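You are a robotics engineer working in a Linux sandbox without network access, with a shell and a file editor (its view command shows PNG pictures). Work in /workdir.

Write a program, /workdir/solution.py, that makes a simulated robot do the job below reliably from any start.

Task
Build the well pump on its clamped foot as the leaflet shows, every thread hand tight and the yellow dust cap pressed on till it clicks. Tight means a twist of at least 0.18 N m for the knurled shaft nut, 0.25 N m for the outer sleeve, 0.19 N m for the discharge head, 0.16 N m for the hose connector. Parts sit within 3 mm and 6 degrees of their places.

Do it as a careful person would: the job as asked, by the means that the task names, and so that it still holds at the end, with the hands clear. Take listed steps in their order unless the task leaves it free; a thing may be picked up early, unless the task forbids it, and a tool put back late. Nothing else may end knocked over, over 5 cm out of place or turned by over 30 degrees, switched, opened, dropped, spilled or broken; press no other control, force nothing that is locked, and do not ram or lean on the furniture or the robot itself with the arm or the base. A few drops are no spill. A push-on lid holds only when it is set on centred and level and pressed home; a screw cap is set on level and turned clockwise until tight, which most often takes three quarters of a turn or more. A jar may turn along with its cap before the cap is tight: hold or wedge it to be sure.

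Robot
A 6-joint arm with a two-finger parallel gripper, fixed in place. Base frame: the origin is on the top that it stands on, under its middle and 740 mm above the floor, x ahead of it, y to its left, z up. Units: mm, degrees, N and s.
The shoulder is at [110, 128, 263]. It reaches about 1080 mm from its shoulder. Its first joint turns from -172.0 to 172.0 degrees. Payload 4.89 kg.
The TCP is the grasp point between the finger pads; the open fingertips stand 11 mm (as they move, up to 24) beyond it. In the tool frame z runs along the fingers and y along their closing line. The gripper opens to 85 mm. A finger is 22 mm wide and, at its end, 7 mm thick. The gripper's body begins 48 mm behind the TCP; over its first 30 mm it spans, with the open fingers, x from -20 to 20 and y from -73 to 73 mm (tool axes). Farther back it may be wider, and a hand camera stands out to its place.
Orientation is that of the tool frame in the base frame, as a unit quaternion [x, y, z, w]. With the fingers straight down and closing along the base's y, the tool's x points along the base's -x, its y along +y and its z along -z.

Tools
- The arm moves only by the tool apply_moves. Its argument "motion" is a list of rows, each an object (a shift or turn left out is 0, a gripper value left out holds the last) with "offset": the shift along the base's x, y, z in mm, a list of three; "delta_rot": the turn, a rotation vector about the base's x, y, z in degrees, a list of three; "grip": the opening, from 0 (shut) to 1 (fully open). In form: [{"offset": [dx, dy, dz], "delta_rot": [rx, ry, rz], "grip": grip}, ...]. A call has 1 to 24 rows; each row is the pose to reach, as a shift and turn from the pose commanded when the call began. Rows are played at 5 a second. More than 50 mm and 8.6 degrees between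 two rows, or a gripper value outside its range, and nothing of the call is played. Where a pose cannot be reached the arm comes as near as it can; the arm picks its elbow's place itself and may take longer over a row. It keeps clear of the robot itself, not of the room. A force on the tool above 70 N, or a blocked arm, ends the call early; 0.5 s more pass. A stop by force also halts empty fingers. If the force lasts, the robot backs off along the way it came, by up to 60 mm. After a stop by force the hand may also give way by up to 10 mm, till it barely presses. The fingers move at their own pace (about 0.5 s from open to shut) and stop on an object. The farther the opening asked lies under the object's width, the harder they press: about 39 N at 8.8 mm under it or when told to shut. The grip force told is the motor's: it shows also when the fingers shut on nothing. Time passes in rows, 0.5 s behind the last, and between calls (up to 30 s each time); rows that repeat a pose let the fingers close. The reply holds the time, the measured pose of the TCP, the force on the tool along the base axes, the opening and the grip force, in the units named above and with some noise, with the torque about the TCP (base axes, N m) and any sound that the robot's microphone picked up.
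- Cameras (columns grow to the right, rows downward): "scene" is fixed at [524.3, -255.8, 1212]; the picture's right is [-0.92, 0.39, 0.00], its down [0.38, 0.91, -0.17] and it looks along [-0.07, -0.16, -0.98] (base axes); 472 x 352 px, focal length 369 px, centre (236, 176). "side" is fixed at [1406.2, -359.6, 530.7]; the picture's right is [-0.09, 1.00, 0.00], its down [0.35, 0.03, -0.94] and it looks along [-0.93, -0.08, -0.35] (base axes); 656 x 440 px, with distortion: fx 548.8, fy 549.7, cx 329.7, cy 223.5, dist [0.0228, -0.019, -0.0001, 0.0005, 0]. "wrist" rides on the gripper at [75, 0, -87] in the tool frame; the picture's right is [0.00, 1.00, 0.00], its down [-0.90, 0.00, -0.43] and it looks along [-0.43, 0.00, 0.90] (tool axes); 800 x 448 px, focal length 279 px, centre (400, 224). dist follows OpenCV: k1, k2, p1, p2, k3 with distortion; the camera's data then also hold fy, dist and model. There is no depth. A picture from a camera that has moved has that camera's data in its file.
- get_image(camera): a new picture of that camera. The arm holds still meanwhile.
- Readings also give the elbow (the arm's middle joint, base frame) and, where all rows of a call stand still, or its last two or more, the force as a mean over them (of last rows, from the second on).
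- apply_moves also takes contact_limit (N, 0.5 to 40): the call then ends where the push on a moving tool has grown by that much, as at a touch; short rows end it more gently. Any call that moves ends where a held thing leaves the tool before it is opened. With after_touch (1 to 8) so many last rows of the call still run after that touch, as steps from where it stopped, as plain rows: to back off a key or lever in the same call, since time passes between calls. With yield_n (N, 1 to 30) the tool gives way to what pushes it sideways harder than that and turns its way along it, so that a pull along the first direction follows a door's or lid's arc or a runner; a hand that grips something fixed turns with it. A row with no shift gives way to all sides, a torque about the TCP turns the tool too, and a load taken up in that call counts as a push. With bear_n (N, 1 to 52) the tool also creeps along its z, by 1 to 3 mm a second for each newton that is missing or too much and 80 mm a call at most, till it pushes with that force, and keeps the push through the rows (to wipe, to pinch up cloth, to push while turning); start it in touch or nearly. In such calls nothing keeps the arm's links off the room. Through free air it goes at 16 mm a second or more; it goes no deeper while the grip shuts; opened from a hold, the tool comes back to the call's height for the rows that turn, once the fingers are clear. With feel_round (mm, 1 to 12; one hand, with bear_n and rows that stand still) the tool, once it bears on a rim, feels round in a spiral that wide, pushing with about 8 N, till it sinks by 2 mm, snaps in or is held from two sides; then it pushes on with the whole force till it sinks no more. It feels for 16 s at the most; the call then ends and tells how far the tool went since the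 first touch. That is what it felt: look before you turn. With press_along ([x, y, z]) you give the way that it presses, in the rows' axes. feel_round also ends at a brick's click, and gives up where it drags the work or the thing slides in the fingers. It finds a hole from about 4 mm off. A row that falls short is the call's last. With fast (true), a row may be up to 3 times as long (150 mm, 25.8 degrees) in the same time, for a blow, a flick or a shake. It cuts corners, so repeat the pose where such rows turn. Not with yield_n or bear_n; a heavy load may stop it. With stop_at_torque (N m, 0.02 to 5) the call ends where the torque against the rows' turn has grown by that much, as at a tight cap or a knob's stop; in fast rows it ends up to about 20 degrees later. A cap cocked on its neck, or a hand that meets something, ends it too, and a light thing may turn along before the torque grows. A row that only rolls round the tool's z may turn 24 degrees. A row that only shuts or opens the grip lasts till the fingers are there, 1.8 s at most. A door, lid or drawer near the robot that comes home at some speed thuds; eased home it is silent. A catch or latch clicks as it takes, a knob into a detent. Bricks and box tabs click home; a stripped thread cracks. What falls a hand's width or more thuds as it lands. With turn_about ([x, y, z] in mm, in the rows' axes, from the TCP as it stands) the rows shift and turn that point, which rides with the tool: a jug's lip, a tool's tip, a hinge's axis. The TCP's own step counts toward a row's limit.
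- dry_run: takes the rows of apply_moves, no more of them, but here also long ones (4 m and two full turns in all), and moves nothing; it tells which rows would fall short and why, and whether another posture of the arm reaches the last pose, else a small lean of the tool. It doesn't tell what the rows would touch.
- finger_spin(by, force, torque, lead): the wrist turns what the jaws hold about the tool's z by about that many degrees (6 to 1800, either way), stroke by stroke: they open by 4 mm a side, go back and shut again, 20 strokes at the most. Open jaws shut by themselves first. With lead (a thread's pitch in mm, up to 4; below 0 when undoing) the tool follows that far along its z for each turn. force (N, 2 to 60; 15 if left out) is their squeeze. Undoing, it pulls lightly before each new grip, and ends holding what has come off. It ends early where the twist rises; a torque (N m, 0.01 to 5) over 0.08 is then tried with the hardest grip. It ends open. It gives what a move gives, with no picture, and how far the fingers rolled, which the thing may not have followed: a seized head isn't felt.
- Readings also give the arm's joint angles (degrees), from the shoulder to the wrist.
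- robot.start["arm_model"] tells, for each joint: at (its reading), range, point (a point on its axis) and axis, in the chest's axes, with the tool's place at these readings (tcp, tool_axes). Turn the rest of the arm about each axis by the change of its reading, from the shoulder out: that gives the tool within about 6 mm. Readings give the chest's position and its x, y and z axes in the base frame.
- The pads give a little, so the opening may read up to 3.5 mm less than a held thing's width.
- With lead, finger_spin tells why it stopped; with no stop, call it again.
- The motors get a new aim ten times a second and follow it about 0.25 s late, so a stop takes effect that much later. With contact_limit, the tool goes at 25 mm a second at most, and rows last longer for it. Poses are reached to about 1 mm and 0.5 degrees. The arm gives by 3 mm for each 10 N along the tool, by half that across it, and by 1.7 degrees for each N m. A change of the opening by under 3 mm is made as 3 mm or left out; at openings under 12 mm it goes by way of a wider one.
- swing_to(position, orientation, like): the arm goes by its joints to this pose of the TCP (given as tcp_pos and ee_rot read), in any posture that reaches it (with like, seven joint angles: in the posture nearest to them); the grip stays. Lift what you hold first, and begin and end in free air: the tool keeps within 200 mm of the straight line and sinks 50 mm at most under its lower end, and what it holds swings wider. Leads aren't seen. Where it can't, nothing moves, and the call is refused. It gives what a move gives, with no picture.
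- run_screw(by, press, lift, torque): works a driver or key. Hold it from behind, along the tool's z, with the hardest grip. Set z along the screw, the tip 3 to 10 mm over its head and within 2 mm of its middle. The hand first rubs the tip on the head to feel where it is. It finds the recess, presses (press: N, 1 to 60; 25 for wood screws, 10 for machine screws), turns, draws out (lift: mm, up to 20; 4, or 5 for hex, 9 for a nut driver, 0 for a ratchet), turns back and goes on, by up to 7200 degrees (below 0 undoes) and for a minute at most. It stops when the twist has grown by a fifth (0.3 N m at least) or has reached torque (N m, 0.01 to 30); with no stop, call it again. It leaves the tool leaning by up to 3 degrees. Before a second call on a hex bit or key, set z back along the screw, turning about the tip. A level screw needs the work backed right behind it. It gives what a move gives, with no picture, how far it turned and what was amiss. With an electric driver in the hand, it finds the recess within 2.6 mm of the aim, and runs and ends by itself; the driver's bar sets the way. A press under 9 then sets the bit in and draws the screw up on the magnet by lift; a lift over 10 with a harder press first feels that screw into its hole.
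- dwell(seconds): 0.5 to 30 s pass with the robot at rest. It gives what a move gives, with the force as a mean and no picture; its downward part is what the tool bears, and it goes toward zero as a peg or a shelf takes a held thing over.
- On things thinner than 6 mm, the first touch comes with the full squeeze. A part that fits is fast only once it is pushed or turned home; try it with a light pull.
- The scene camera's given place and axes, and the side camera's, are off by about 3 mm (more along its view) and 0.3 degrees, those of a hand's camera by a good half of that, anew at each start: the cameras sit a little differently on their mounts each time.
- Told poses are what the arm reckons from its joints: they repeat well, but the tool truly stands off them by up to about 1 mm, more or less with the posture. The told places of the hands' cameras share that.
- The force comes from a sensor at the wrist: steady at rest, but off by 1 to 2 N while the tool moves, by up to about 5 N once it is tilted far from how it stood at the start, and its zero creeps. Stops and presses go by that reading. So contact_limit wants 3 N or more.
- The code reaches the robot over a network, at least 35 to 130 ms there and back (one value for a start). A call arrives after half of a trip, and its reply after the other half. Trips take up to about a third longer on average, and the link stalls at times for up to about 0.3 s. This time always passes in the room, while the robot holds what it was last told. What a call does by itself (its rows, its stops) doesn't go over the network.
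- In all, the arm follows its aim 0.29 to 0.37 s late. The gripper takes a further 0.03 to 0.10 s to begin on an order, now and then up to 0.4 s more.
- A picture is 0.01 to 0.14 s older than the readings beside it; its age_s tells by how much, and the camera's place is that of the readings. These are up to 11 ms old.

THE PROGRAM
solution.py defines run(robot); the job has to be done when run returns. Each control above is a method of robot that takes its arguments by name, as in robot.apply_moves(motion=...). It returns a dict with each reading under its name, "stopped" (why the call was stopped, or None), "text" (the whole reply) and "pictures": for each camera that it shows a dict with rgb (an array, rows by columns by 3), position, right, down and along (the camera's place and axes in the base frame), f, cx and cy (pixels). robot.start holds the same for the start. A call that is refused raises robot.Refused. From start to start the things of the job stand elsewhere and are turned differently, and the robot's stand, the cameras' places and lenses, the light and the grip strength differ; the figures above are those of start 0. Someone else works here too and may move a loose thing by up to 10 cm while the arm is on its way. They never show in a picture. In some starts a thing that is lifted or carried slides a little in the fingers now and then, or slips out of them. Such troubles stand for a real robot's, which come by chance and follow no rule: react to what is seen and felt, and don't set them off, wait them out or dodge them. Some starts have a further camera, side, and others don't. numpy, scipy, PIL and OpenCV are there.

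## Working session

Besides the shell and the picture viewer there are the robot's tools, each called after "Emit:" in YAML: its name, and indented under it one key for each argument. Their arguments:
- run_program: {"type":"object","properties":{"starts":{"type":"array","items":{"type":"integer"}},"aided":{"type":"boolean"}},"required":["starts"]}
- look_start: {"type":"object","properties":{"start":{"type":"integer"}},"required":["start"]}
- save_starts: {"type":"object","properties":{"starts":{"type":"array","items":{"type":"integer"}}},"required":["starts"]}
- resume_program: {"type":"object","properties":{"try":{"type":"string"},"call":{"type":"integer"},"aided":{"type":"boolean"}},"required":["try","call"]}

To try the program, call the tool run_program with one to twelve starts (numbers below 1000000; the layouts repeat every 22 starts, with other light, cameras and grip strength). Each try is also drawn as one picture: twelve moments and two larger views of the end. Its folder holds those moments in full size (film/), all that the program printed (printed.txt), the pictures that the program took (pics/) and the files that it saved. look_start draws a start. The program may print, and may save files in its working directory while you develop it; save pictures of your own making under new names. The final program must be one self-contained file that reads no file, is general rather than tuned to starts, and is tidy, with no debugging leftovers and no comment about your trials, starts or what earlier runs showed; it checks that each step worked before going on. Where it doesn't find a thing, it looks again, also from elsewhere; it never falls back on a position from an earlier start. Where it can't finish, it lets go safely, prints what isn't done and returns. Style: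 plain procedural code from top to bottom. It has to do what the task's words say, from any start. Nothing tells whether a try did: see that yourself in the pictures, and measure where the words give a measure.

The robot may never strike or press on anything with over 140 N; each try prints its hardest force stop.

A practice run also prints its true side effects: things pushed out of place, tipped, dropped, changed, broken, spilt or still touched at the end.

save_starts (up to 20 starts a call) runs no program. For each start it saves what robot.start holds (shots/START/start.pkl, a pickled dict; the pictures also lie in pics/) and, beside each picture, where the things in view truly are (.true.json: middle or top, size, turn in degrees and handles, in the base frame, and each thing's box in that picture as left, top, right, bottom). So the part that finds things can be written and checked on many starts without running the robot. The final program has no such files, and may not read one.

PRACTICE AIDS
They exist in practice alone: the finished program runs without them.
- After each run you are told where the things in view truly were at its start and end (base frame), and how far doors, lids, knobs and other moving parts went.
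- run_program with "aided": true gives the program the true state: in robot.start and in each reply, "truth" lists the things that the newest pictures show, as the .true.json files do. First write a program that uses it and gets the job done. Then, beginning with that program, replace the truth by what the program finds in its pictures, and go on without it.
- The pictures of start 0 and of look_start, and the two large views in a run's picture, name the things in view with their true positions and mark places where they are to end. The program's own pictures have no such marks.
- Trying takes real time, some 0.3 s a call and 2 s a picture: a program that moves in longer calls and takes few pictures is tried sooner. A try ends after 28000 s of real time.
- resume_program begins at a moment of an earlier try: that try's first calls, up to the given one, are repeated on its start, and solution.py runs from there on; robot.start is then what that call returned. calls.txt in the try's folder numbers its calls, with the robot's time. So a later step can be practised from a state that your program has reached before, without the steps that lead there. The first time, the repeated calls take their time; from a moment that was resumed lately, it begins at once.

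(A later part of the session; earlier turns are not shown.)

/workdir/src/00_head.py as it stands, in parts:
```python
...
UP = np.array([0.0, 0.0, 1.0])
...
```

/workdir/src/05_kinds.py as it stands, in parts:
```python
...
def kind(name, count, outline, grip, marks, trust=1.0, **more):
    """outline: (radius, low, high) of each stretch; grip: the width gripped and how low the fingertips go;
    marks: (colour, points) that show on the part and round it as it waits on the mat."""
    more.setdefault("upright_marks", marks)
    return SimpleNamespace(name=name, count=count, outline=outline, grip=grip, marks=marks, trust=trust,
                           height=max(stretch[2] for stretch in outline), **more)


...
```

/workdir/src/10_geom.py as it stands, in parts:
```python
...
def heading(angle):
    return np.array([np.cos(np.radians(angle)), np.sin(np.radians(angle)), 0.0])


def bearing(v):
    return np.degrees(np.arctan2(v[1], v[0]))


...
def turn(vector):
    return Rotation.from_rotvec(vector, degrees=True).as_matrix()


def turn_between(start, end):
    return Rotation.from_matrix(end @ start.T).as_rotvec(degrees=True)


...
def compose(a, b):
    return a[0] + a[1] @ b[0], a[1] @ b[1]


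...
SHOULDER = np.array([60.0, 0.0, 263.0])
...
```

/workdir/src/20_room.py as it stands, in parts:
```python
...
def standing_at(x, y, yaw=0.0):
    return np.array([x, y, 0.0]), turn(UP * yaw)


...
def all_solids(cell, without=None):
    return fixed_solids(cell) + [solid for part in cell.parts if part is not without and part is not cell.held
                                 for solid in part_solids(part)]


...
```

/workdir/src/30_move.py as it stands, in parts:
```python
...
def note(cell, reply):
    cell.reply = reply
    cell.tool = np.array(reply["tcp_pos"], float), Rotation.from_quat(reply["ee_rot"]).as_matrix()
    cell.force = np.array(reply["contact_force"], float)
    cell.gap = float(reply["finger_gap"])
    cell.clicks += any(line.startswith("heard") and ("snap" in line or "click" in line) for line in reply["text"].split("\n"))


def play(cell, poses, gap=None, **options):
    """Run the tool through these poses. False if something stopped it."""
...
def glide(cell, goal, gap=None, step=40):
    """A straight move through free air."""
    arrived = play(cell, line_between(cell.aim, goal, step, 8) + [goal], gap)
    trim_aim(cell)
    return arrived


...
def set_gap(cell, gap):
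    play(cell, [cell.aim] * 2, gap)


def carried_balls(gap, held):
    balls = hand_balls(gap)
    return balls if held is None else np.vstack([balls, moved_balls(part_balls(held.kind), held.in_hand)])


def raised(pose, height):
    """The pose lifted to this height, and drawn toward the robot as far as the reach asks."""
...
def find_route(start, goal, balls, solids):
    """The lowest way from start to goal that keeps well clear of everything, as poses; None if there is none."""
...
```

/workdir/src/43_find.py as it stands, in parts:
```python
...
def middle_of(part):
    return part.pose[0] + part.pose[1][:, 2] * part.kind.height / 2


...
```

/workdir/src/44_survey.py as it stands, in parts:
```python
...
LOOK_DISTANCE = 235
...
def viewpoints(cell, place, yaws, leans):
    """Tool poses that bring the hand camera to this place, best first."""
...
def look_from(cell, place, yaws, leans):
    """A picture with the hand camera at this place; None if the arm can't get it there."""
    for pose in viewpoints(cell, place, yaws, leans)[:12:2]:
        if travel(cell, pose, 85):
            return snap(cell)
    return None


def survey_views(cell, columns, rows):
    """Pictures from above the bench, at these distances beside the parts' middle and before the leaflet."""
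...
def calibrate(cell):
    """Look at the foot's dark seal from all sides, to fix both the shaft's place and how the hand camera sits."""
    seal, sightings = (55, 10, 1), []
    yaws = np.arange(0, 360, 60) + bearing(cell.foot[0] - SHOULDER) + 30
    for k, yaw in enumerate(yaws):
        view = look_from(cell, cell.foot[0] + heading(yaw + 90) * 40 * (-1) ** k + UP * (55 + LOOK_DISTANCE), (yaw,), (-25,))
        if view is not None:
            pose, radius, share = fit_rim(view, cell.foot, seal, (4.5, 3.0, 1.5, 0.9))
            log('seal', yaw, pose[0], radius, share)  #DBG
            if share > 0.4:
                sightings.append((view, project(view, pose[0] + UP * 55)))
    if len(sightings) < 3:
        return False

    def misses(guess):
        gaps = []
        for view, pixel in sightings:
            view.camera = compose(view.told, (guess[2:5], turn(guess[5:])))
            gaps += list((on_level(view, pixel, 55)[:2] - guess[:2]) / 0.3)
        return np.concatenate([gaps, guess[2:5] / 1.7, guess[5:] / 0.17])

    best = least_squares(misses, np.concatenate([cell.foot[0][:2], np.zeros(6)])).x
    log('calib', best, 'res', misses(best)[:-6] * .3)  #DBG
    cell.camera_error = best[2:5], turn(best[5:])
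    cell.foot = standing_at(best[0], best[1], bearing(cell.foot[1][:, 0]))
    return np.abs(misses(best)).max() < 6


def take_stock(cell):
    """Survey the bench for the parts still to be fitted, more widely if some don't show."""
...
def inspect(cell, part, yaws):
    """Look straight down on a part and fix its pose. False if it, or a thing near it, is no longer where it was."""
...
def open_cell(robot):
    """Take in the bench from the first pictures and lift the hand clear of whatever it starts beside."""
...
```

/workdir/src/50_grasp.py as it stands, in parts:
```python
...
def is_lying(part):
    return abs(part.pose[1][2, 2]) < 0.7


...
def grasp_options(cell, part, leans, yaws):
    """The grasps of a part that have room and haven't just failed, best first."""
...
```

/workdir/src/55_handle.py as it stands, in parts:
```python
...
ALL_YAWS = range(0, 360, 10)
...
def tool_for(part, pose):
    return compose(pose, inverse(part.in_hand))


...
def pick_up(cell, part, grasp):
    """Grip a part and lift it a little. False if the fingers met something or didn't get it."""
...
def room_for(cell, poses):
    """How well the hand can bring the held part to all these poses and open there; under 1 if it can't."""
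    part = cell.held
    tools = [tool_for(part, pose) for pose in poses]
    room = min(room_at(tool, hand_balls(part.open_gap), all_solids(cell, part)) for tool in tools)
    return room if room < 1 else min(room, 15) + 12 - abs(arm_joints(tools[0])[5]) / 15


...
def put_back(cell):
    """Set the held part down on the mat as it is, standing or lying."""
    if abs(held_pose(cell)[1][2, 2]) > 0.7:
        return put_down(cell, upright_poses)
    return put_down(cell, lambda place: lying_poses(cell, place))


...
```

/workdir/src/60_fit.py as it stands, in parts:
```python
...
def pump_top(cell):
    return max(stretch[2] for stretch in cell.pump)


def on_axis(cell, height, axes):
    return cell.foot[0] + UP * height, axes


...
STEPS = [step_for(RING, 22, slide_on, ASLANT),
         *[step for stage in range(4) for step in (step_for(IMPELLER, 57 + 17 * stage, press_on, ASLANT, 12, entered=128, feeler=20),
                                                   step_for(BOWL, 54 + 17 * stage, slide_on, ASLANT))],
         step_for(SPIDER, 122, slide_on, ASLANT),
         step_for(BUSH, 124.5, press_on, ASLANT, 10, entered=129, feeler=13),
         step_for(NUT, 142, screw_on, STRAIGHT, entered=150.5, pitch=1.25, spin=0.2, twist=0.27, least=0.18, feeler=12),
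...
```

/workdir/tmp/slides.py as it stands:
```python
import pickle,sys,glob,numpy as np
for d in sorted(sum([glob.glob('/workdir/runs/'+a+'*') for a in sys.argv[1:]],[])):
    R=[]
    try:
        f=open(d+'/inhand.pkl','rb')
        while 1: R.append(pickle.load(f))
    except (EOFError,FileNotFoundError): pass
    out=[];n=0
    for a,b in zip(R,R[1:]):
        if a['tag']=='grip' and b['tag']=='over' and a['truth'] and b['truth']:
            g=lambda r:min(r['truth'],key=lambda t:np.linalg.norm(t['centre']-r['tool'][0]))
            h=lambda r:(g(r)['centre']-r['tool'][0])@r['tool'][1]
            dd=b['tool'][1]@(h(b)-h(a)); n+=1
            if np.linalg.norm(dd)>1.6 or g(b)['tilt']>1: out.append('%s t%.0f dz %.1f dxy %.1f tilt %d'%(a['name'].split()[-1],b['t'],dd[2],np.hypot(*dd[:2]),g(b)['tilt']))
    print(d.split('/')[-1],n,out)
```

```bash
cd /workdir; ./pr 032_start1 170 | grep -B14 -A24 "held thing left"; python3 tmp/slides.py 032 | cut -c1-220
```

```text
  grip [-1.14 -0.04  0.  ] 0.48 0.97 25.9 32.0 y 0.24
   true [ 0.41 -0.03 20.3 ] tilt 0 yaw 122.0 off axis 
   true [-0.33  0.23 20.3 ] tilt 0 yaw 121.0 off axis [ 0.   -0.62]
   L6 t 532.4 part [ -0.4  -0.  149.9] F [-0.5, -0.1, 1.4] g 25.9 31.6 TOUCH 
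   spin t 587.0 [325.4, -254.8, 172.7] F [-0.5, -0.3, 0.1] g 38.7 0.0  ['fingers rolled: 720.0']
   spin t 640.7 [325.3, -254.6, 171.3] F [-0.3, 0.0, -0.3] g 38.7 0.2  ['fingers rolled: 720.0']
   spin t 701.7 [325.4, -254.7, 167.8] F [0.1, -0.6, -0.5] g 38.7 0.0 TWIST ['fingers rolled: 691.0']
  twist [0.12 0.19 0.14 0.23 0.22 0.14 0.22 0.23 0.28 0.24 0.26 0.24 0.23 0.24 0.18 0.19 0.22 0.15 0.25 0.29 0.25 0.3 ] 0.28 -0.02 25.9
   L4 t 739.6 [326.3, -254.7, 176.7] F [-0.3, 0.6, 1.0] g 12.0 0.0 TOUCH 
  top 1.0
== DONE 12 t 740.7
band [ 215.41 -180.    307.86] 0.21
PICK outer sleeve [ 177.36 -131.05   29.5 ] -52.14 -20.0 1.35
PUT [ 491.07 -436.05    0.  ] 26.88
    t 762.8 part [ 133.6 -128.   103.9] F [-0.8, -0.5, 1.3] g 46.1 0.0 the held thing left the tool ['heard: thud']
RETRY
LOST outer sleeve
no route [ 307.74 -451.35  353.21] [  71.46 -221.04  353.22]
5 hea 1.00/1 sle 0.95/389 pop 0.94/1 cap 0.93/-1 con 1.00/2
band [ 504.66 -437.72  297.68] 0.2
PICK outer sleeve [ 475.86 -382.82   29.5 ] -62.32 -45.0 19.93
PUT [ 491.07 -436.05    0.  ] 23.49
   L5 t 821.7 part [ 165.4 -181.7   -0.2] F [-0.5, 2.1, -3.1] g 57.9 31.9 TOUCH 
rim [  1.06   1.11 -62.  ] -0.23 0.62
PICK outer sleeve [ 492.13 -434.94    0.  ] 300.0 0.0 19.95
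  grip [-1.35  0.56  0.  ] -0.36 0.89 57.9 32.0 y 0.48
   true [ 0.11 -0.29 53.  ] tilt 0 yaw 51.0 off axis 
   true [ 0.32  0.29 52.9 ] tilt 0 yaw 51.0 off axis [0.   0.38]
   L6 t 852.1 part [ 0.2  0.3 49.6] F [-0.6, 0.6, -1.0] g 57.9 31.8 TOUCH 
   spin t 908.0 [325.5, -254.2, 161.5] F [-0.3, 0.0, 0.1] g 72.3 0.0  ['fingers rolled: 720.0']
   spin t 968.7 [325.7, -254.5, 158.3] F [-0.1, 0.1, -0.2] g 72.3 0.1 TWIST ['fingers rolled: 700.0']
  twist [0.64] 0.64 -0.02 57.9
   L4 t 987.0 [326.4, -254.3, 189.6] F [0.8, -0.2, 0.1] g 49.3 0.1 TOUCH 
  top 0.61
== DONE 13 t 988.1
rim [  1.     0.36 -17.5 ] -0.2 0.72
PICK discharge head [296.07 -76.27   0.  ] 310.0 -10.0 19.99
  grip [-1.33  0.27  0.  ] 0.01 0.67 42.9 31.8 y 0.33
   true [ 0.66  0.09 23.98] tilt 0 yaw -104.0 off axis 
032_start0 16 []
032_start1 16 []
032_start10 16 []
032_start11 16 ['bowl t447 dz -0.4 dxy 1.3 tilt 4', 'bowl t532 dz -2.4 dxy 0.6 tilt 3']
032_start12 0 []
032_start13 16 []
032_start14 16 []
032_start15 16 []
032_start16 16 []
032_start17 16 []
032_start8 16 []
032_start9 16 []
```

```bash
cd /workdir; python3 - <<'E'
import re
p='src/44_survey.py'; s=open(p).read()
s=s.replace('''    yaws = np.arange(0, 360, 60) + bearing(cell.foot[0] - SHOULDER) + 30
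    for k, yaw in enumerate(yaws):
        view = look_from(cell, cell.foot[0] + heading(yaw + 90) * 40 * (-1) ** k + UP * (55 + LOOK_DISTANCE), (yaw,), (-25,))
        if view is not None:
''','''    over = cell.foot[0] + UP * (55 + LOOK_DISTANCE)
    yaws = [yaw for yaw in np.arange(-150, 151, 10) + bearing(over - SHOULDER) if viewpoints(cell, over, (yaw,), (-25,))]
    for k, yaw in enumerate(yaws[::max(1, (len(yaws) - 1) // 5)]):
        view = (look_from(cell, over + heading(yaw + 90) * 40 * (-1) ** k, (yaw,), (-25,))
                or look_from(cell, over, (yaw,), (-25,)))
        if view is not None:
''')
open(p,'w').write(s)
E
cat > ex/drop.py <<'E'

def run(robot):
    import random
    cell = open_cell(robot)
    take_stock(cell)
    rng=np.random.default_rng(int(abs(cell.foot[0][0])*10))
    order=[p for p in cell.parts if not is_lying(p)]
    order.sort(key=lambda p:np.linalg.norm(p.pose[0]-cell.foot[0]))
    for part in order:
        step=[s for s in STEPS if s.kind is part.kind][0]
        g=grasp_options(cell,part,step.leans,ALL_YAWS)
        if not g or not inspect(cell,part,[g[0].yaw]): continue
        g=grasp_options(cell,part,step.leans,[g[0].yaw])
        if not g: continue
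        if not pick_up(cell,part,g[0]):
            cell.held=None; set_gap(cell,85); continue
        hover=pump_top(cell)+16
        aim = max([cell.foot[1] @ turn(UP * spin) for spin in range(0,360,30)],key=lambda axes: room_for(cell, [on_axis(cell, hover, axes)]))
        goal=tool_for(part,on_axis(cell,hover,aim))
        route=find_route(cell.aim,goal,carried_balls(cell.gap,part),all_solids(cell,part))
        if route is None:
            put_back(cell); continue
        route=route[:22]
        k=int(rng.integers(1,max(2,len(route)-1)))
        rows=[{"offset": (place - cell.aim[0]).tolist(), "delta_rot": turn_between(cell.aim[1], axes).tolist(),"grip":float(max(0,part.width-12)/85 if i<k else min(1,(part.width+10)/85))} for i,(place, axes) in enumerate(route[:k+2])]
        note(cell,robot.apply_moves(motion=rows)); cell.aim=cell.tool; cell.held=None
        at=compose(route[k],part.in_hand)[0]
        robot.dwell(seconds=2)
        T=robot.get_image(camera='scene').get('truth',[])
        play(cell,[raised(cell.aim,z) for z in np.linspace(cell.aim[0][2],330,8)],85)
        T=T+robot.get_image(camera='wrist').get('truth',[])
        others=[middle_of(o) for o in cell.parts if o is not part and o.kind is part.kind]
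        C=[t for t in T if t['name']==part.kind.name and all(np.linalg.norm((t['centre']-o)[:2])>15 for o in others)]
        print('DROP',part.kind.name,k,len(route),'from',at.round(0),'->',[(t['centre'],t['tilt']) for t in C[:1]],'foot dist',[round(float(np.linalg.norm((t['centre']-cell.foot[0])[:2]))) for t in C[:1]])
        if C:
            part.pose=standing_at(*C[0]['centre'][:2])
            if abs(C[0]['tilt'])>10 or C[0]['centre'][2]>part.kind.height/2+3:
                v=look_from(cell,np.array(C[0]['centre'])*[1,1,0]+UP*255,range(0,360,15),(-25,-10))
                print('   pic', cell.reply['t'])
        else: cell.parts=[o for o in cell.parts if o is not part]
    survey_views(cell,(-330,0,330),(140,350))
    glide(cell, raised(cell.aim, 400))
E
./mk < ex/drop.py
```

```text
(no output)
```

Emit:
run_program:
  starts: [12,19,20,21,3,5]
  aided: true

```text
start 12: the program ran to its end; ended at 454 s after 280 calls; force stops 0; side effects: none; picture: runs/033_start12/film.png
truly, at the start (base frame, mm): strainer ring middle [120.0, -292.0, 11.0], turned -65.0 degrees; stage impeller middle [30.0, -464.0, 5.0], turned 179.0 degrees; diffuser bowl middle [202.0, -463.0, 10.0], turned -75.0 degrees; stage impeller middle [212.0, -709.0, 5.0], turned -65.0 degrees; diffuser bowl middle [186.0, -784.0, 10.0], turned 177.0 degrees; stage impeller middle [-51.0, -684.0, 5.0], turned -71.0 degrees; diffuser bowl middle [174.0, -577.0, 10.0], turned -83.0 degrees; stage impeller middle [-2.0, -857.0, 5.0], turned -46.0 degrees; diffuser bowl middle [304.0, -694.0, 10.0], turned -83.0 degrees; bearing spider middle [18.0, -737.0, 6.0], turned 173.0 degrees; shaft bush middle [123.0, -710.0, 9.0], turned 97.0 degrees; valve poppet middle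 [291.0, -207.0, 17.0], turned 134.0 degrees; knurled shaft nut middle [136.0, -486.0, 5.0], turned 158.0 degrees; outer sleeve middle [-69.0, -364.0, 30.0], turned -168.0 degrees; discharge head middle [273.0, -334.0, 18.0], turned -154.0 degrees; hose connector middle [3.0, -541.0, 16.0], turned -167.0 degrees
truly, at the end (base frame, mm): strainer ring middle [120.0, -292.0, 11.0], turned -67.0 degrees; stage impeller middle [113.0, -523.0, 19.0], turned -72.0 degrees; diffuser bowl middle [175.0, -498.0, 10.0], turned 66.0 degrees; stage impeller middle [184.0, -688.0, 5.0], turned -65.0 degrees; diffuser bowl middle [166.0, -702.0, 16.0], turned 179.0 degrees; stage impeller middle [-66.0, -435.0, 5.0], turned -26.0 degrees; diffuser bowl middle [138.0, -507.0, 21.0], turned 179.0 degrees; stage impeller middle [1.0, -825.0, 5.0], turned -47.0 degrees; diffuser bowl middle [205.0, -623.0, 10.0], turned -88.0 degrees; bearing spider middle [19.0, -738.0, 6.0], turned 174.0 degrees; shaft bush middle [137.0, -844.0, 9.0], turned 97.0 degrees; valve poppet middle [255.0, -311.0, 9.0], turned 92.0 degrees; knurled shaft nut middle [189.0, -403.0, 5.0], turned 166.0 degrees; outer sleeve middle [-70.0, -362.0, 30.0], turned 107.0 degrees; discharge head middle [164.0, -382.0, 27.0], turned -159.0 degrees; hose connector middle [76.0, -535.0, 16.0], turned -178.0 degrees
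.0], 2)] foot dist [70]
   pic 229.0
rim [  0.14   1.56 -16.5 ] 0.31 0.97
PICK valve poppet [ 290.89 -207.58    0.  ] 290.0 0.0 19.94
  grip [-1.8   0.13  0.  ] -0.2 0.47 11.9 44.8 y 0.2
   true [ 0.96  0.33 28.9 ] tilt 1 yaw 134.0 off axis 
DROP valve poppet 7 12 from [ 206. -337.  209.] -> [([255.0, -311.0, 9.0], 103)] foot dist [184]
   pic 255.2
rim [ 0.81 -0.33 -9.  ] -0.32 1.0
PICK shaft bush [ 123.48 -710.8     0.  ] 260.0 -25.0 19.92
  grip [-0.26  0.46  0.  ] 0.18 1.0 24.1 44.6 y 0.75
   true [-4.86 -0.31 29.32] tilt 0 yaw 97.0 off axis 
DROP shaft bush 6 17 from [ 117. -665.  226.] -> [([137.0, -844.0, 9.0], 0)] foot dist [436]
rim [-0.17  0.62 -5.25] 0.14 1.0
PICK stage impeller [ -51.1  -684.14    0.  ] 250.0 -25.0 19.99
  grip [-0.48  0.96  0.  ] -0.19 0.82 39.7 44.8 y 0.72
   true [-2.89 -0.19 22.7 ] tilt 0 yaw -71.0 off axis 
DROP stage impeller 6 9 from [  88. -452.  164.] -> [([113.0, -523.0, 19.0], 55)] foot dist [114]
   pic 304.6
rim [ 1.93 -0.05 -5.25] 0.2 0.99
PICK stage impeller [ 212.71 -709.29    0.  ] 270.0 -25.0 19.97
  grip [-0.59  0.62  0.  ] -0.17 0.82 39.7 44.6 y 0.66
   true [-3.1   0.33 22.75] tilt 0 yaw -65.0 off axis 
DROP stage impeller 5 15 from [ 181. -668.  185.] -> [([184.0, -688.0, 5.0], 0)] foot dist [290]
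rim [ 1.17  0.19 -6.  ] 0.42 0.81
PICK bearing spider [  18.88 -737.87    0.  ] 260.0 -25.0 19.93
  grip [-0.94  1.02  0.  ] -0.1 0.82 50.8 44.4 y 1.01
   true [-1.5  -0.04 20.13] tilt 0 yaw 173.0 off axis 
DROP bearing spider 1 16 from [  20. -737.  113.] -> [([19.0, -738.0, 6.0], 0)] foot dist [338]
rim [  3.07  -0.13 -10.  ] -0.31 1.0
PICK diffuser bowl [ 304.49 -694.03    0.  ] 280.0 -25.0 19.98
  grip [-0.59  0.83  0.  ] 0.12 0.89 50.8 45.2 y 0.57
   true [-0.93  0.46 18.02] tilt 0 yaw -83.0 off axis 
DROP diffuser bowl 8 16 from [ 188. -602.  194.] -> [([205.0, -623.0, 10.0], 0)] foot dist [237]
rim [  4.04  -1.99 -10.  ] -0.29 1.0
PICK diffuser bowl [ 186.42 -784.65    0.  ] 270.0 -25.0 19.99
  grip [-0.31  0.68  0.  ] 0.13 1.0 50.8 45.1 y 0.97
   true [-1.42 -0.17 18.2 ] tilt 0 yaw 177.0 off axis 
DROP diffuser bowl 8 22 from [ 163. -690.  334.] -> [([166.0, -702.0, 16.0], 15)] foot dist [299]
   pic 399.5
rim [-0.23 -0.07 -5.25] 0.19 0.97
PICK stage impeller [  -1.61 -857.26    0.  ] 330.0 -25.0 18.39
  grip [-0.32 -0.15  0.  ] -0.17 0.79 40.0 44.7 y 0.2
   true [-3.14  0.38 22.61] tilt 0 yaw -46.0 off axis 
DROP stage impeller 4 20 from [   1. -817.  223.] -> [([-66.0, -435.0, 5.0], 0)] foot dist [168]

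start 19: the program ran to its end; ended at 414 s after 266 calls; force stops 0; side effects: none; picture: runs/033_start19/film.png
truly, at the start (base frame, mm): strainer ring middle [595.0, -532.0, 11.0], turned -159.0 degrees; stage impeller middle [333.0, -273.0, 5.0], turned 20.0 degrees; diffuser bowl middle [546.0, -324.0, 10.0], turned 97.0 degrees; stage impeller middle [834.0, -394.0, 5.0], turned -123.0 degrees; diffuser bowl middle [471.0, -132.0, 10.0], turned 176.0 degrees; stage impeller middle [641.0, -386.0, 5.0], turned -130.0 degrees; diffuser bowl middle [684.0, -623.0, 10.0], turned -24.0 degrees; stage impeller middle [720.0, -266.0, 5.0], turned 109.0 degrees; diffuser bowl middle [745.0, -357.0, 10.0], turned -12.0 degrees; bearing spider middle [550.0, -454.0, 6.0], turned -134.0 degrees; shaft bush middle [546.0, -176.0, 9.0], turned 30.0 degrees; valve poppet middle [401.0, -66.0, 17.0], turned -145.0 degrees; knurled shaft nut middle [586.0, -236.0, 5.0], turned -132.0 degrees; outer sleeve middle [543.0, -66.0, 30.0], turned -165.0 degrees; discharge head middle [209.0, -245.0, 18.0], turned 171.0 degrees; hose connector middle [363.0, -125.0, 16.0], turned -153.0 degrees
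truly, at the end (base frame, mm): strainer ring middle [595.0, -533.0, 11.0], turned -156.0 degrees; stage impeller middle [333.0, -270.0, 5.0], turned 20.0 degrees; diffuser bowl middle [546.0, -328.0, 10.0], turned 94.0 degrees; stage impeller middle [823.0, -390.0, 5.0], turned -122.0 degrees; diffuser bowl middle [559.0, -120.0, 10.0], turned 38.0 degrees; stage impeller middle [472.0, -356.0, 5.0], turned -129.0 degrees; diffuser bowl middle [744.0, -287.0, 17.0], turned -112.0 degrees; stage impeller middle [722.0, -265.0, 5.0], turned 114.0 degrees; diffuser bowl middle [498.0, -289.0, 19.0], turned -30.0 degrees; bearing spider middle [486.0, -303.0, 6.0], turned -120.0 degrees; shaft bush middle [599.0, -123.0, 11.0], turned 79.0 degrees; valve poppet middle [379.0, -52.0, 9.0], turned -118.0 degrees; knurled shaft nut middle [588.0, -237.0, 5.0], turned -135.0 degrees; outer sleeve middle [542.0, -63.0, 30.0], turned 110.0 degrees; discharge head middle [209.0, -245.0, 18.0], turned 171.0 degrees; hose connector middle [363.0, -125.0, 16.0], turned -153.0 degrees
36.3 y 0.5
   true [ 0.59 -0.08 19.5 ] tilt 0 yaw -132.0 off axis 
DROP knurled shaft nut 1 9 from [ 587. -235.  113.] -> [([588.0, -237.0, 5.0], 0)] foot dist [158]
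rim [-0.61  1.94 -8.5 ] 0.08 0.94
PICK dust cap [368.61  -9.39   0.  ] 290.0 0.0 18.94
   bad grip t 212.0 [368.3, -9.8, 28.1] F [0.3, -0.3, 0.1] g 15.2 0.0  
rim [-0.88 -0.64 -6.  ] 0.08 0.93
PICK bearing spider [ 550.37 -453.93    0.  ] 310.0 -25.0 19.92
  grip [-0.86  0.72  0.  ] -0.35 0.88 50.7 35.6 y 0.73
   true [-3.42  0.45 20.13] tilt 0 yaw -134.0 off axis 
DROP bearing spider 8 12 from [ 477. -288.  183.] -> [([486.0, -303.0, 6.0], 0)] foot dist [101]
rim [ 0.05 -1.36 -5.25] -0.03 0.97
PICK stage impeller [ 640.98 -385.92    0.  ] 320.0 -25.0 19.91
  grip [-0.45  0.6   0.  ] -0.39 0.79 40.0 35.5 y 0.61
   true [-2.95 -0.03 23.21] tilt 0 yaw -130.0 off axis 
DROP stage impeller 9 16 from [ 532. -308.  241.] -> [([472.0, -356.0, 5.0], 0)] foot dist [143]
rim [ 2.28  2.86 -5.25] -0.03 1.0
PICK stage impeller [ 720.2  -265.21    0.  ] 330.0 -25.0 19.95
  grip [-0.85  0.74  0.  ] -0.38 0.74 40.0 35.9 y 0.91
   true [-2.97  0.23 22.13] tilt 0 yaw 109.0 off axis 
DROP stage impeller 1 14 from [ 720. -264.  112.] -> [([722.0, -265.0, 5.0], 0)] foot dist [294]
rim [  1.77   3.47 -10.  ] -0.13 1.0
PICK diffuser bowl [ 744.82 -357.4     0.  ] 320.0 -25.0 19.95
  grip [-0.84  0.1   0.  ] 0.13 1.0 50.7 36.1 y 0.65
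   true [-2.38  0.27 17.65] tilt 0 yaw -12.0 off axis 
DROP diffuser bowl 14 18 from [ 488. -264.  189.] -> [([559.0, -120.0, 10.0], 180)] foot dist [161]
   pic 308.7
rim [ -0.41  -0.64 -11.  ] -0.04 0.86
PICK strainer ring [ 594.87 -532.03    0.  ] 300.0 -25.0 19.9
  grip [-1.16  0.48  0.  ] -0.46 0.94 58.1 36.1 y 0.52
   true [-2.44  0.18 18.29] tilt 0 yaw -159.0 off axis 
DROP strainer ring 2 16 from [ 595. -531.  141.] -> [([595.0, -533.0, 11.0], 0)] foot dist [354]
rim [ 1.48 -1.54 -5.25] -0.01 0.97
PICK stage impeller [ 833.86 -393.99    0.  ] 260.0 -25.0 18.62
  grip [-0.66  0.1   0.  ] -0.38 0.78 39.6 35.9 y 0.22
   true [-2.84  0.24 22.73] tilt 0 yaw -123.0 off axis 
DROP stage impeller 3 21 from [ 820. -386.  189.] -> [([823.0, -390.0, 5.0], 0)] foot dist [428]
rim [ -0.8   -2.37 -10.  ] -0.11 0.94
PICK diffuser bowl [ 684.32 -622.2     0.  ] 30.0 -25.0 18.11
  grip [-0.71  0.53  0.  ] 0.07 0.97 50.7 35.8 y 0.59
   true [-0.9  -0.48 18.44] tilt 0 yaw -24.0 off axis 
DROP diffuser bowl 9 19 from [ 598. -479.  194.] -> [([744.0, -287.0, 17.0], 159)] foot dist [320]
   pic 385.8

start 20: the program ran to its end; ended at 408 s after 255 calls; force stops 0; side effects: wp diffuser on the floor; picture: runs/033_start20/film.png
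truly, at the start (base frame, mm): strainer ring middle [308.0, -297.0, 11.0], turned 27.0 degrees; stage impeller middle [342.0, -661.0, 5.0], turned -86.0 degrees; diffuser bowl middle [410.0, -368.0, 10.0], turned -167.0 degrees; stage impeller middle [418.0, -469.0, 5.0], turned -121.0 degrees; diffuser bowl middle [210.0, -733.0, 10.0], turned 109.0 degrees; stage impeller middle [182.0, -445.0, 5.0], turned 105.0 degrees; diffuser bowl middle [175.0, -863.0, 10.0], turned -132.0 degrees; stage impeller middle [428.0, -668.0, 5.0], turned 44.0 degrees; diffuser bowl middle [307.0, -575.0, 10.0], turned 7.0 degrees; bearing spider middle [153.0, -573.0, 6.0], turned -179.0 degrees; shaft bush middle [273.0, -756.0, 9.0], turned -22.0 degrees; valve poppet middle [325.0, -200.0, 16.0], turned -129.0 degrees; knurled shaft nut middle [360.0, -84.0, 5.0], turned -139.0 degrees; outer sleeve middle [469.0, -247.0, 29.0], turned 69.0 degrees; discharge head middle [73.0, -333.0, 17.0], turned -124.0 degrees; hose connector middle [381.0, -580.0, 16.0], turned -158.0 degrees
truly, at the end (base frame, mm): 
 0.01 0.99
PICK stage impeller [ 417.78 -468.9     0.  ] 290.0 -25.0 19.92
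  grip [-0.79  0.04  0.  ] -0.19 0.74 39.5 39.9 y 0.13
   true [-2.54 -0.68 22.3 ] tilt 0 yaw -121.0 off axis 
DROP stage impeller 2 11 from [ 418. -468.  154.] -> [([417.0, -469.0, 5.0], 0)] foot dist [132]
rim [ -1.4   -1.89 -10.  ] -0.06 0.94
PICK diffuser bowl [ 306.71 -575.06    0.  ] 230.0 -25.0 18.95
  grip [-0.63  0.22  0.  ] 0.16 0.94 50.7 39.8 y 0.1
   true [-1.64  0.06 17.77] tilt 0 yaw 7.0 off axis 
DROP diffuser bowl 2 15 from [ 307. -575.  154.] -> [([294.0, -570.0, 10.0], 0)] foot dist [161]
rim [ -0.13   0.48 -16.5 ] 0.38 0.99
PICK valve poppet [ 324.72 -199.76    0.  ] 300.0 0.0 19.98
  grip [-2.64  0.44  0.  ] -0.19 0.5 12.0 39.9 y 0.18
   true [-0.76 -0.15 28.4 ] tilt 0 yaw -129.0 off axis 
DROP valve poppet 3 10 from [ 325. -200.  205.] -> [([319.0, -172.0, 9.0], 103)] foot dist [238]
   pic 208.4
rim [-0.4   0.83 -6.  ] 0.1 0.88
PICK bearing spider [ 153.3  -572.92    0.  ] 270.0 -25.0 19.92
  grip [-0.94  0.47  0.  ] -0.22 0.96 50.7 39.7 y 0.2
   true [-2.89  0.44 20.17] tilt 0 yaw -179.0 off axis 
DROP bearing spider 9 12 from [ 300. -409.  224.] -> [] foot dist []
rim [-1.2   0.01 -5.25] 0.04 0.99
PICK stage impeller [ 341.96 -660.71    0.  ] 280.0 -25.0 19.95
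  grip [-0.35  0.41  0.  ] -0.2 0.72 39.5 39.5 y 0.32
DROP stage impeller 12 16 from [ 306. -444.  229.] -> [] foot dist []
rim [-0.03  0.13 -5.25] 0.01 1.0
PICK stage impeller [ 427.96 -667.6     0.  ] 290.0 -25.0 19.98
  grip [-0.43 -0.34  0.  ] -0.27 0.74 39.5 40.5 y 0.24
DROP stage impeller 3 16 from [ 428. -667.  173.] -> [] foot dist []
rim [ 0.19  1.99 -5.  ] -0.1 0.92
PICK knurled shaft nut [359.78 -83.82   0.  ] 320.0 0.0 19.97
  grip [-1.3  -0.03  0.  ] 0.45 0.69 26.0 39.6 y 0.38
DROP knurled shaft nut 2 14 from [360. -84. 144.] -> [] foot dist []
rim [ -2.75  -0.03 -10.  ] -0.1 0.99
PICK diffuser bowl [ 209.77 -733.29    0.  ] 310.0 -25.0 19.21
  grip [-0.66 -0.25  0.  ] 0.12 0.97 50.7 39.7 y 0.17
DROP diffuser bowl 13 17 from [ 296. -449.  229.] -> [] foot dist []
rim [-0.26  0.16 -9.  ] -0.13 0.97
PICK shaft bush [ 272.87 -755.22    0.  ] 280.0 -25.0 19.92
  grip [-0.32  0.19  0.  ] 0.21 1.0 24.1 39.7 y 0.25
DROP shaft bush 11 20 from [ 302. -603.  240.] -> [] foot dist []
rim [ -4.13  -1.69 -10.  ] -0.08 0.9
PICK diffuser bowl [ 174.98 -862.31    0.  ] 350.0 -25.0 18.18
  grip [-0.75  0.37  0.  ] 0.09 0.9 50.7 39.5 y 0.62
DROP diffuser bowl 5 20 from [ 188. -823.  229.] -> [] foot dist []

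start 21: the program ran to its end; ended at 399 s after 252 calls; force stops 0; side effects: none; picture: runs/033_start21/film.png
truly, at the start (base frame, mm): strainer ring middle [615.0, -186.0, 11.0], turned 142.0 degrees; stage impeller middle [553.0, 62.0, 5.0], turned 114.0 degrees; diffuser bowl middle [721.0, -183.0, 10.0], turned -93.0 degrees; stage impeller middle [614.0, -94.0, 5.0], turned -115.0 degrees; diffuser bowl middle [748.0, 98.0, 10.0], turned -43.0 degrees; stage impeller middle [895.0, -50.0, 5.0], turned 18.0 degrees; diffuser bowl middle [718.0, -61.0, 10.0], turned -59.0 degrees; stage impeller middle [820.0, -44.0, 5.0], turned 21.0 degrees; diffuser bowl middle [1000.0, -46.0, 10.0], turned -59.0 degrees; bearing spider middle [596.0, -284.0, 6.0], turned -76.0 degrees; shaft bush middle [893.0, -223.0, 9.0], turned 136.0 degrees; valve poppet middle [613.0, -27.0, 17.0], turned 159.0 degrees; knurled shaft nut middle [416.0, -148.0, 5.0], turned 83.0 degrees; outer sleeve middle [452.0, -251.0, 30.0], turned 41.0 degrees; discharge head middle [184.0, -87.0, 18.0], turned -156.0 degrees; hose connector middle [480.0, -34.0, 16.0], turned -113.0 degrees
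truly, at the end (base frame, mm): strainer ring middle [688.0, -323.0, 24.0], turned -15.0 degrees; stage impeller middle [574.0, -86.0, 15.0], turned -22.0 degrees; diffuser bowl middle [726.0, -181.0, 10.0], turned -91.0 degrees; stage impeller middle [599.0, -90.0, 5.0], turned -131.0 degrees; diffuser bowl middle [595.0, -65.0, 22.0], turned -61.0 degrees; stage impeller middle [891.0, -40.0, 5.0], turned -155.0 degrees; diffuser bowl middle [730.0, -55.0, 10.0], turned -51.0 degrees; stage impeller middle [662.0, -108.0, 5.0], turned 8.0 degrees; diffuser bowl middle [725.0, -130.0, 10.0], turned -2.0 degrees; bearing spider middle [589.0, -256.0, 6.0], turned -91.0 degrees; shaft bush middle [937.0, -163.0, 9.0], turned 141.0 degrees; valve poppet middle [613.0, -27.0, 17.0], turned 158.0 degrees; knurled shaft nut middle [432.0, -143.0, 5.0], turned 79.0 degrees; outer sleeve middle [452.0, -251.0, 30.0], turned 41.0 degrees; discharge head middle [184.0, -87.0, 18.0], turned -156.0 degrees; hose connector middle [480.0, -34.0, 16.0], turned -113.0 degrees
7]
   pic 194.4
rim [ 0.28 -1.56 -6.  ] 0.1 1.0
PICK bearing spider [ 596.71 -283.75    0.  ] 60.0 -25.0 17.74
  grip [-1.   -0.55  0.  ] -0.24 0.68 50.7 32.5 y 0.05
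   true [-1.89 -0.3  20.29] tilt 0 yaw -76.0 off axis 
DROP bearing spider 7 21 from [ 581. -247.  217.] -> [([589.0, -256.0, 6.0], 0)] foot dist [175]
rim [  2.55   2.16 -10.  ] -0.38 1.0
neighbour gone stage impeller 0.47 [ 584.8  -104.33    5.25]
neighbour gone stage impeller 0.6 [583.   -74.     5.25]
PICK diffuser bowl [718.65 -60.4    0.  ] 340.0 -25.0 19.94
  grip [-0.21 -0.41  0.  ] 0.12 0.93 50.7 32.0 y 0.07
   true [-1.34 -0.32 17.83] tilt 0 yaw -59.0 off axis 
DROP diffuser bowl 3 13 from [718. -60. 189.] -> [([730.0, -55.0, 10.0], 0)] foot dist [224]
rim [  5.28   0.78 -10.  ] -0.33 1.0
neighbour gone stage impeller 0.38 [ 584.8  -104.33    5.25]
PICK diffuser bowl [ 724.1  -179.63    0.  ] 330.0 -25.0 19.93
  grip [-0.36  0.54  0.  ] 0.08 0.94 50.7 32.2 y 0.24
   true [-2.65 -0.71 17.42] tilt 0 yaw -91.0 off axis 
DROP diffuser bowl 2 14 from [ 725. -180.  154.] -> [([726.0, -181.0, 10.0], 0)] foot dist [230]
rim [  1.46   5.37 -10.  ] -0.44 0.97
PICK diffuser bowl [748.49  98.43   0.  ] 0.0 -25.0 19.94
  grip [-0.59 -0.26  0.  ] 0.06 1.0 50.7 31.7 y 0.12
   true [-1.03 -1.06 18.02] tilt 0 yaw -42.0 off axis 
DROP diffuser bowl 9 13 from [583. -75. 182.] -> [([595.0, -65.0, 22.0], 32)] foot dist [91]
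   pic 286.4
rim [-0.83 -0.81 -5.25] 0.12 0.99
PICK stage impeller [819.91 -43.61   0.  ] 350.0 -25.0 19.93
  grip [-0.49 -0.13  0.  ] -0.27 0.83 40.2 31.7 y -0.23
   true [-2.25 -1.63 23.44] tilt 0 yaw 21.0 off axis 
DROP stage impeller 11 17 from [ 638. -113.  192.] -> [([599.0, -90.0, 5.0], 0)] foot dist [89]
rim [ 0.45 -0.64 -5.25] 0.15 0.99
PICK stage impeller [895.63 -49.55   0.  ] 300.0 -25.0 19.01
  grip [-0.53  0.08  0.  ] -0.21 0.81 40.2 32.5 y 0.29
   true [-3.25 -0.59 22.69] tilt 0 yaw 18.0 off axis 
DROP stage impeller 3 18 from [864. -47. 188.] -> [([891.0, -40.0, 5.0], 180)] foot dist [385]
   pic 335.5
rim [ 1.41 -0.57 -9.  ] -0.4 0.99
PICK shaft bush [ 893.32 -222.58    0.  ] 280.0 -25.0 18.81
   bad grip t 345.4 [894.2, -229.5, 37.0] F [-0.2, -0.4, 0.6] g 12.1 0.0  
rim [  2.61  -0.81 -10.  ] -0.38 0.99
PICK diffuser bowl [999.94 -45.41   0.  ] 250.0 -25.0 17.69
  grip [-0.62  0.42  0.  ] -0.13 0.69 50.7 31.7 y 0.54
   true [-1.68  0.37 17.18] tilt 0 yaw -60.0 off axis 
DROP diffuser bowl 14 21 from [ 679. -116.  240.] -> [([725.0, -130.0, 10.0], 0)] foot dist [217]

start 3: the program ran to its end; ended at 420 s after 273 calls; force stops 0; side effects: wp impeller on the floor; picture: runs/033_start3/film.png
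truly, at the start (base frame, mm): strainer ring middle [556.0, -651.0, 11.0], turned 57.0 degrees; stage impeller middle [479.0, -524.0, 5.0], turned 86.0 degrees; diffuser bowl middle [534.0, -447.0, 10.0], turned -149.0 degrees; stage impeller middle [658.0, -642.0, 5.0], turned 24.0 degrees; diffuser bowl middle [279.0, -564.0, 10.0], turned 179.0 degrees; stage impeller middle [393.0, -484.0, 5.0], turned 24.0 degrees; diffuser bowl middle [632.0, -518.0, 10.0], turned -176.0 degrees; stage impeller middle [495.0, -774.0, 5.0], turned -70.0 degrees; diffuser bowl middle [656.0, -800.0, 10.0], turned -162.0 degrees; bearing spider middle [440.0, -361.0, 6.0], turned -71.0 degrees; shaft bush middle [585.0, -569.0, 9.0], turned -117.0 degrees; valve poppet middle [127.0, -344.0, 17.0], turned -20.0 degrees; knurled shaft nut middle [352.0, -394.0, 5.0], turned 55.0 degrees; outer sleeve middle [304.0, -254.0, 30.0], turned 158.0 degrees; discharge head middle [187.0, -392.0, 18.0], turned -48.0 degrees; hose connector middle [216.0, -314.0, 16.0], turned -44.0 degrees
truly, at the end (base frame, mm): 
 50.8 41.8 y -0.2
DROP diffuser bowl 4 11 from [ 279. -562.  223.] -> [] foot dist []
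rim [ 0.73  2.17 -6.  ] 0.01 0.85
PICK bearing spider [ 440.58 -359.76    0.  ] 300.0 -25.0 19.97
  grip [-0.95  0.05  0.  ] -0.27 0.85 50.8 41.9 y 0.2
DROP bearing spider 5 11 from [ 404. -382.  225.] -> [] foot dist []
rim [ -0.61   0.36 -16.5 ] 0.31 1.0
PICK valve poppet [ 127.43 -343.33    0.  ] 260.0 0.0 17.82
  grip [-2.63  0.17  0.  ] -0.19 0.51 11.5 41.8 y 0.2
DROP valve poppet 6 10 from [ 214. -403.  211.] -> [] foot dist []
rim [-0.95  2.9  -8.5 ] 0.05 0.88
PICK dust cap [ 413.92 -271.13    0.  ] 330.0 0.0 15.0
  grip [-1.03  0.21  0.  ] -0.86 0.47 26.9 41.7 y 0.76
DROP dust cap 4 13 from [ 414. -271.  222.] -> [] foot dist []
rim [-0.75 -0.07 -5.25] -0.12 0.99
PICK stage impeller [ 478.92 -522.55    0.  ] 300.0 -25.0 19.95
  grip [-0.74  0.03  0.  ] -0.38 0.88 39.9 41.8 y 0.01
DROP stage impeller 3 13 from [ 479. -522.  189.] -> [] foot dist []
rim [  1.73   2.58 -10.  ] 0.15 1.0
PICK diffuser bowl [ 533.82 -446.4     0.  ] 300.0 -25.0 19.91
  grip [-0.54 -0.02  0.  ] 0.27 1.0 50.8 42.2 y 0.31
DROP diffuser bowl 3 13 from [ 534. -446.  189.] -> [] foot dist []
rim [ 1.35 -1.08 -9.  ] 0.1 0.96
PICK shaft bush [ 584.96 -567.68    0.  ] 260.0 -25.0 19.12
  grip [-0.47  0.05  0.  ] 0.42 0.96 23.9 41.8 y 0.26
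DROP shaft bush 3 16 from [ 585. -567.  180.] -> [] foot dist []
rim [  0.27  -0.45 -11.  ] 0.08 0.79
PICK strainer ring [ 556.16 -649.59    0.  ] 270.0 -25.0 19.43
  grip [-0.7  -0.44  0.  ] -0.34 0.85 58.0 41.6 y -0.24
DROP strainer ring 7 18 from [ 467. -599.  237.] -> [] foot dist []
rim [  2.95   4.76 -10.  ] 0.16 1.0
PICK diffuser bowl [ 632.01 -516.94    0.  ] 310.0 -25.0 19.96
  grip [-0.88  0.32  0.  ] 0.27 1.0 50.8 42.1 y 0.56
DROP diffuser bowl 5 17 from [ 578. -534.  183.] -> [] foot dist []
rim [-0.09 -2.05 -5.25] -0.1 0.93
PICK stage impeller [ 495.69 -773.51    0.  ] 20.0 -25.0 17.96
  grip [-0.75  0.48  0.  ] -0.38 0.86 39.9 41.8 y 0.55
DROP stage impeller 10 20 from [ 386. -654.  240.] -> [] foot dist []
rim [ 1.94  0.05 -5.25] -0.01 0.99
PICK stage impeller [ 658.26 -640.9     0.  ] 240.0 -25.0 18.61
  grip [-0.8  -0.17  0.  ] -0.31 0.82 39.7 41.9 y -0.14
DROP stage impeller 15 18 from [ 290. -430.  224.] -> [] foot dist []
rim [  0.13  -5.21 -10.  ] 0.17 0.92
PICK diffuser bowl [ 656.79 -798.38    0.  ] 170.0 -35.0 13.49
  grip [-0.54 -0.55  0.  ] 0.17 0.99 50.8 42.4 y -0.42
DROP diffuser bowl 1 22 from [ 657. -798.  120.] -> [] foot dist []

start 5: the program ran to its end; ended at 394 s after 259 calls; force stops 0; side effects: none; picture: runs/033_start5/film.png
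truly, at the start (base frame, mm): strainer ring middle [439.0, -273.0, 11.0], turned -93.0 degrees; stage impeller middle [549.0, -198.0, 5.0], turned 34.0 degrees; diffuser bowl middle [636.0, -135.0, 10.0], turned -58.0 degrees; stage impeller middle [928.0, -89.0, 5.0], turned 168.0 degrees; diffuser bowl middle [759.0, -304.0, 10.0], turned -164.0 degrees; stage impeller middle [629.0, -294.0, 5.0], turned -171.0 degrees; diffuser bowl middle [617.0, 24.0, 10.0], turned 119.0 degrees; stage impeller middle [879.0, 11.0, 5.0], turned -19.0 degrees; diffuser bowl middle [756.0, 26.0, 10.0], turned -19.0 degrees; bearing spider middle [793.0, -150.0, 6.0], turned 108.0 degrees; shaft bush middle [750.0, -229.0, 9.0], turned 52.0 degrees; valve poppet middle [347.0, -110.0, 17.0], turned -1.0 degrees; knurled shaft nut middle [459.0, 32.0, 5.0], turned -71.0 degrees; outer sleeve middle [315.0, -240.0, 30.0], turned 75.0 degrees; discharge head middle [182.0, -248.0, 18.0], turned 162.0 degrees; hose connector middle [582.0, -51.0, 16.0], turned -4.0 degrees
truly, at the end (base frame, mm): 
er ring 4 10 from [ 439. -271.  221.] -> [([438.0, -271.0, 11.0], 0)] foot dist [123]
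rim [  0.6    0.55 -10.  ] -0.12 0.93
PICK diffuser bowl [ 636.02 -135.07    0.  ] 330.0 -25.0 19.93
  grip [-0.24  0.55  0.  ] 0.23 0.97 50.7 44.0 y 0.32
   true [-1.37 -0.19 17.36] tilt 0 yaw -58.0 off axis 
DROP diffuser bowl 4 12 from [ 636. -135.  224.] -> [([725.0, -151.0, 10.0], 180)] foot dist [265]
   pic 180.0
rim [ 1.24  1.54 -5.  ] -0.31 0.94
PICK knurled shaft nut [459.07  32.13   0.  ] 340.0 0.0 19.87
  grip [-1.65  0.42  0.  ] 0.4 0.96 25.5 43.9 y 0.71
   true [ 0.45  0.13 20.7 ] tilt 0 yaw -70.0 off axis 
DROP knurled shaft nut 8 12 from [ 466. -112.  224.] -> [([472.0, -5.0, 5.0], 180)] foot dist [145]
   pic 205.1
rim [ 0.18  0.01 -5.25] 0.23 0.97
PICK stage impeller [ 628.86 -293.3     0.  ] 320.0 -25.0 19.99
  grip [-0.61  1.05  0.  ] -0.2 0.78 39.6 44.0 y 0.82
   true [-3.22  0.09 22.78] tilt 0 yaw -171.0 off axis 
DROP stage impeller 11 14 from [ 460. -150.  223.] -> [] foot dist []
rim [ -0.21   5.22 -10.  ] -0.11 0.99
PICK diffuser bowl [616.78  24.35   0.  ] 20.0 -25.0 19.4
  grip [-0.19 -0.37  0.  ] 0.19 0.97 50.7 43.1 y 0.13
DROP diffuser bowl 7 15 from [565. -60. 226.] -> [] foot dist []
rim [ 1.67 -1.63 -9.  ] -0.14 0.93
PICK shaft bush [ 751.02 -228.25    0.  ] 330.0 -25.0 19.74
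  grip [-0.6   0.21  0.  ] 0.24 0.99 24.1 43.7 y 0.64
DROP shaft bush 6 17 from [ 705. -226.  227.] -> [] foot dist []
rim [-0.44  1.11 -6.  ] 0.25 0.81
PICK bearing spider [ 793.74 -149.74    0.  ] 340.0 -25.0 19.96
   {'contact_limit': 6} t 276.7 [799.8, -152.5, 60.1] F [1.2, -0.7, 1.9] g 65.1 0.1 TOUCH 
rim [  0.05  -0.95 -10.  ] -0.1 0.96
PICK diffuser bowl [ 759.89 -303.83    0.  ] 320.0 -25.0 19.29
  grip [-0.33  1.08  0.  ] 0.24 0.78 50.7 43.9 y 0.59
DROP diffuser bowl 8 17 from [ 662. -267.  198.] -> [] foot dist []
rim [  0.43   1.77 -10.  ] -0.06 1.0
PICK diffuser bowl [756.36  26.15   0.  ] 350.0 -25.0 19.98
  grip [-0.31 -0.    0.  ] 0.22 0.86 50.7 43.5 y 0.11
DROP diffuser bowl 6 14 from [677. -69. 187.] -> [] foot dist []
rim [ 0.98  1.77 -5.25] 0.15 0.99
PICK stage impeller [879.23  11.57   0.  ] 320.0 -25.0 19.36
  grip [-0.23 -0.02  0.  ] -0.16 0.81 39.6 43.8 y 0.54
DROP stage impeller 14 19 from [ 570. -165.  195.] -> [] foot dist []
rim [ 1.21  0.85 -5.25] 0.12 0.94
PICK stage impeller [928.78 -87.89   0.  ] 280.0 -25.0 18.59
  grip [-0.55  1.21  0.  ] -0.14 0.74 39.6 44.1 y 1.04
DROP stage impeller 17 19 from [ 460. -150.  196.] -> [] foot dist []
```

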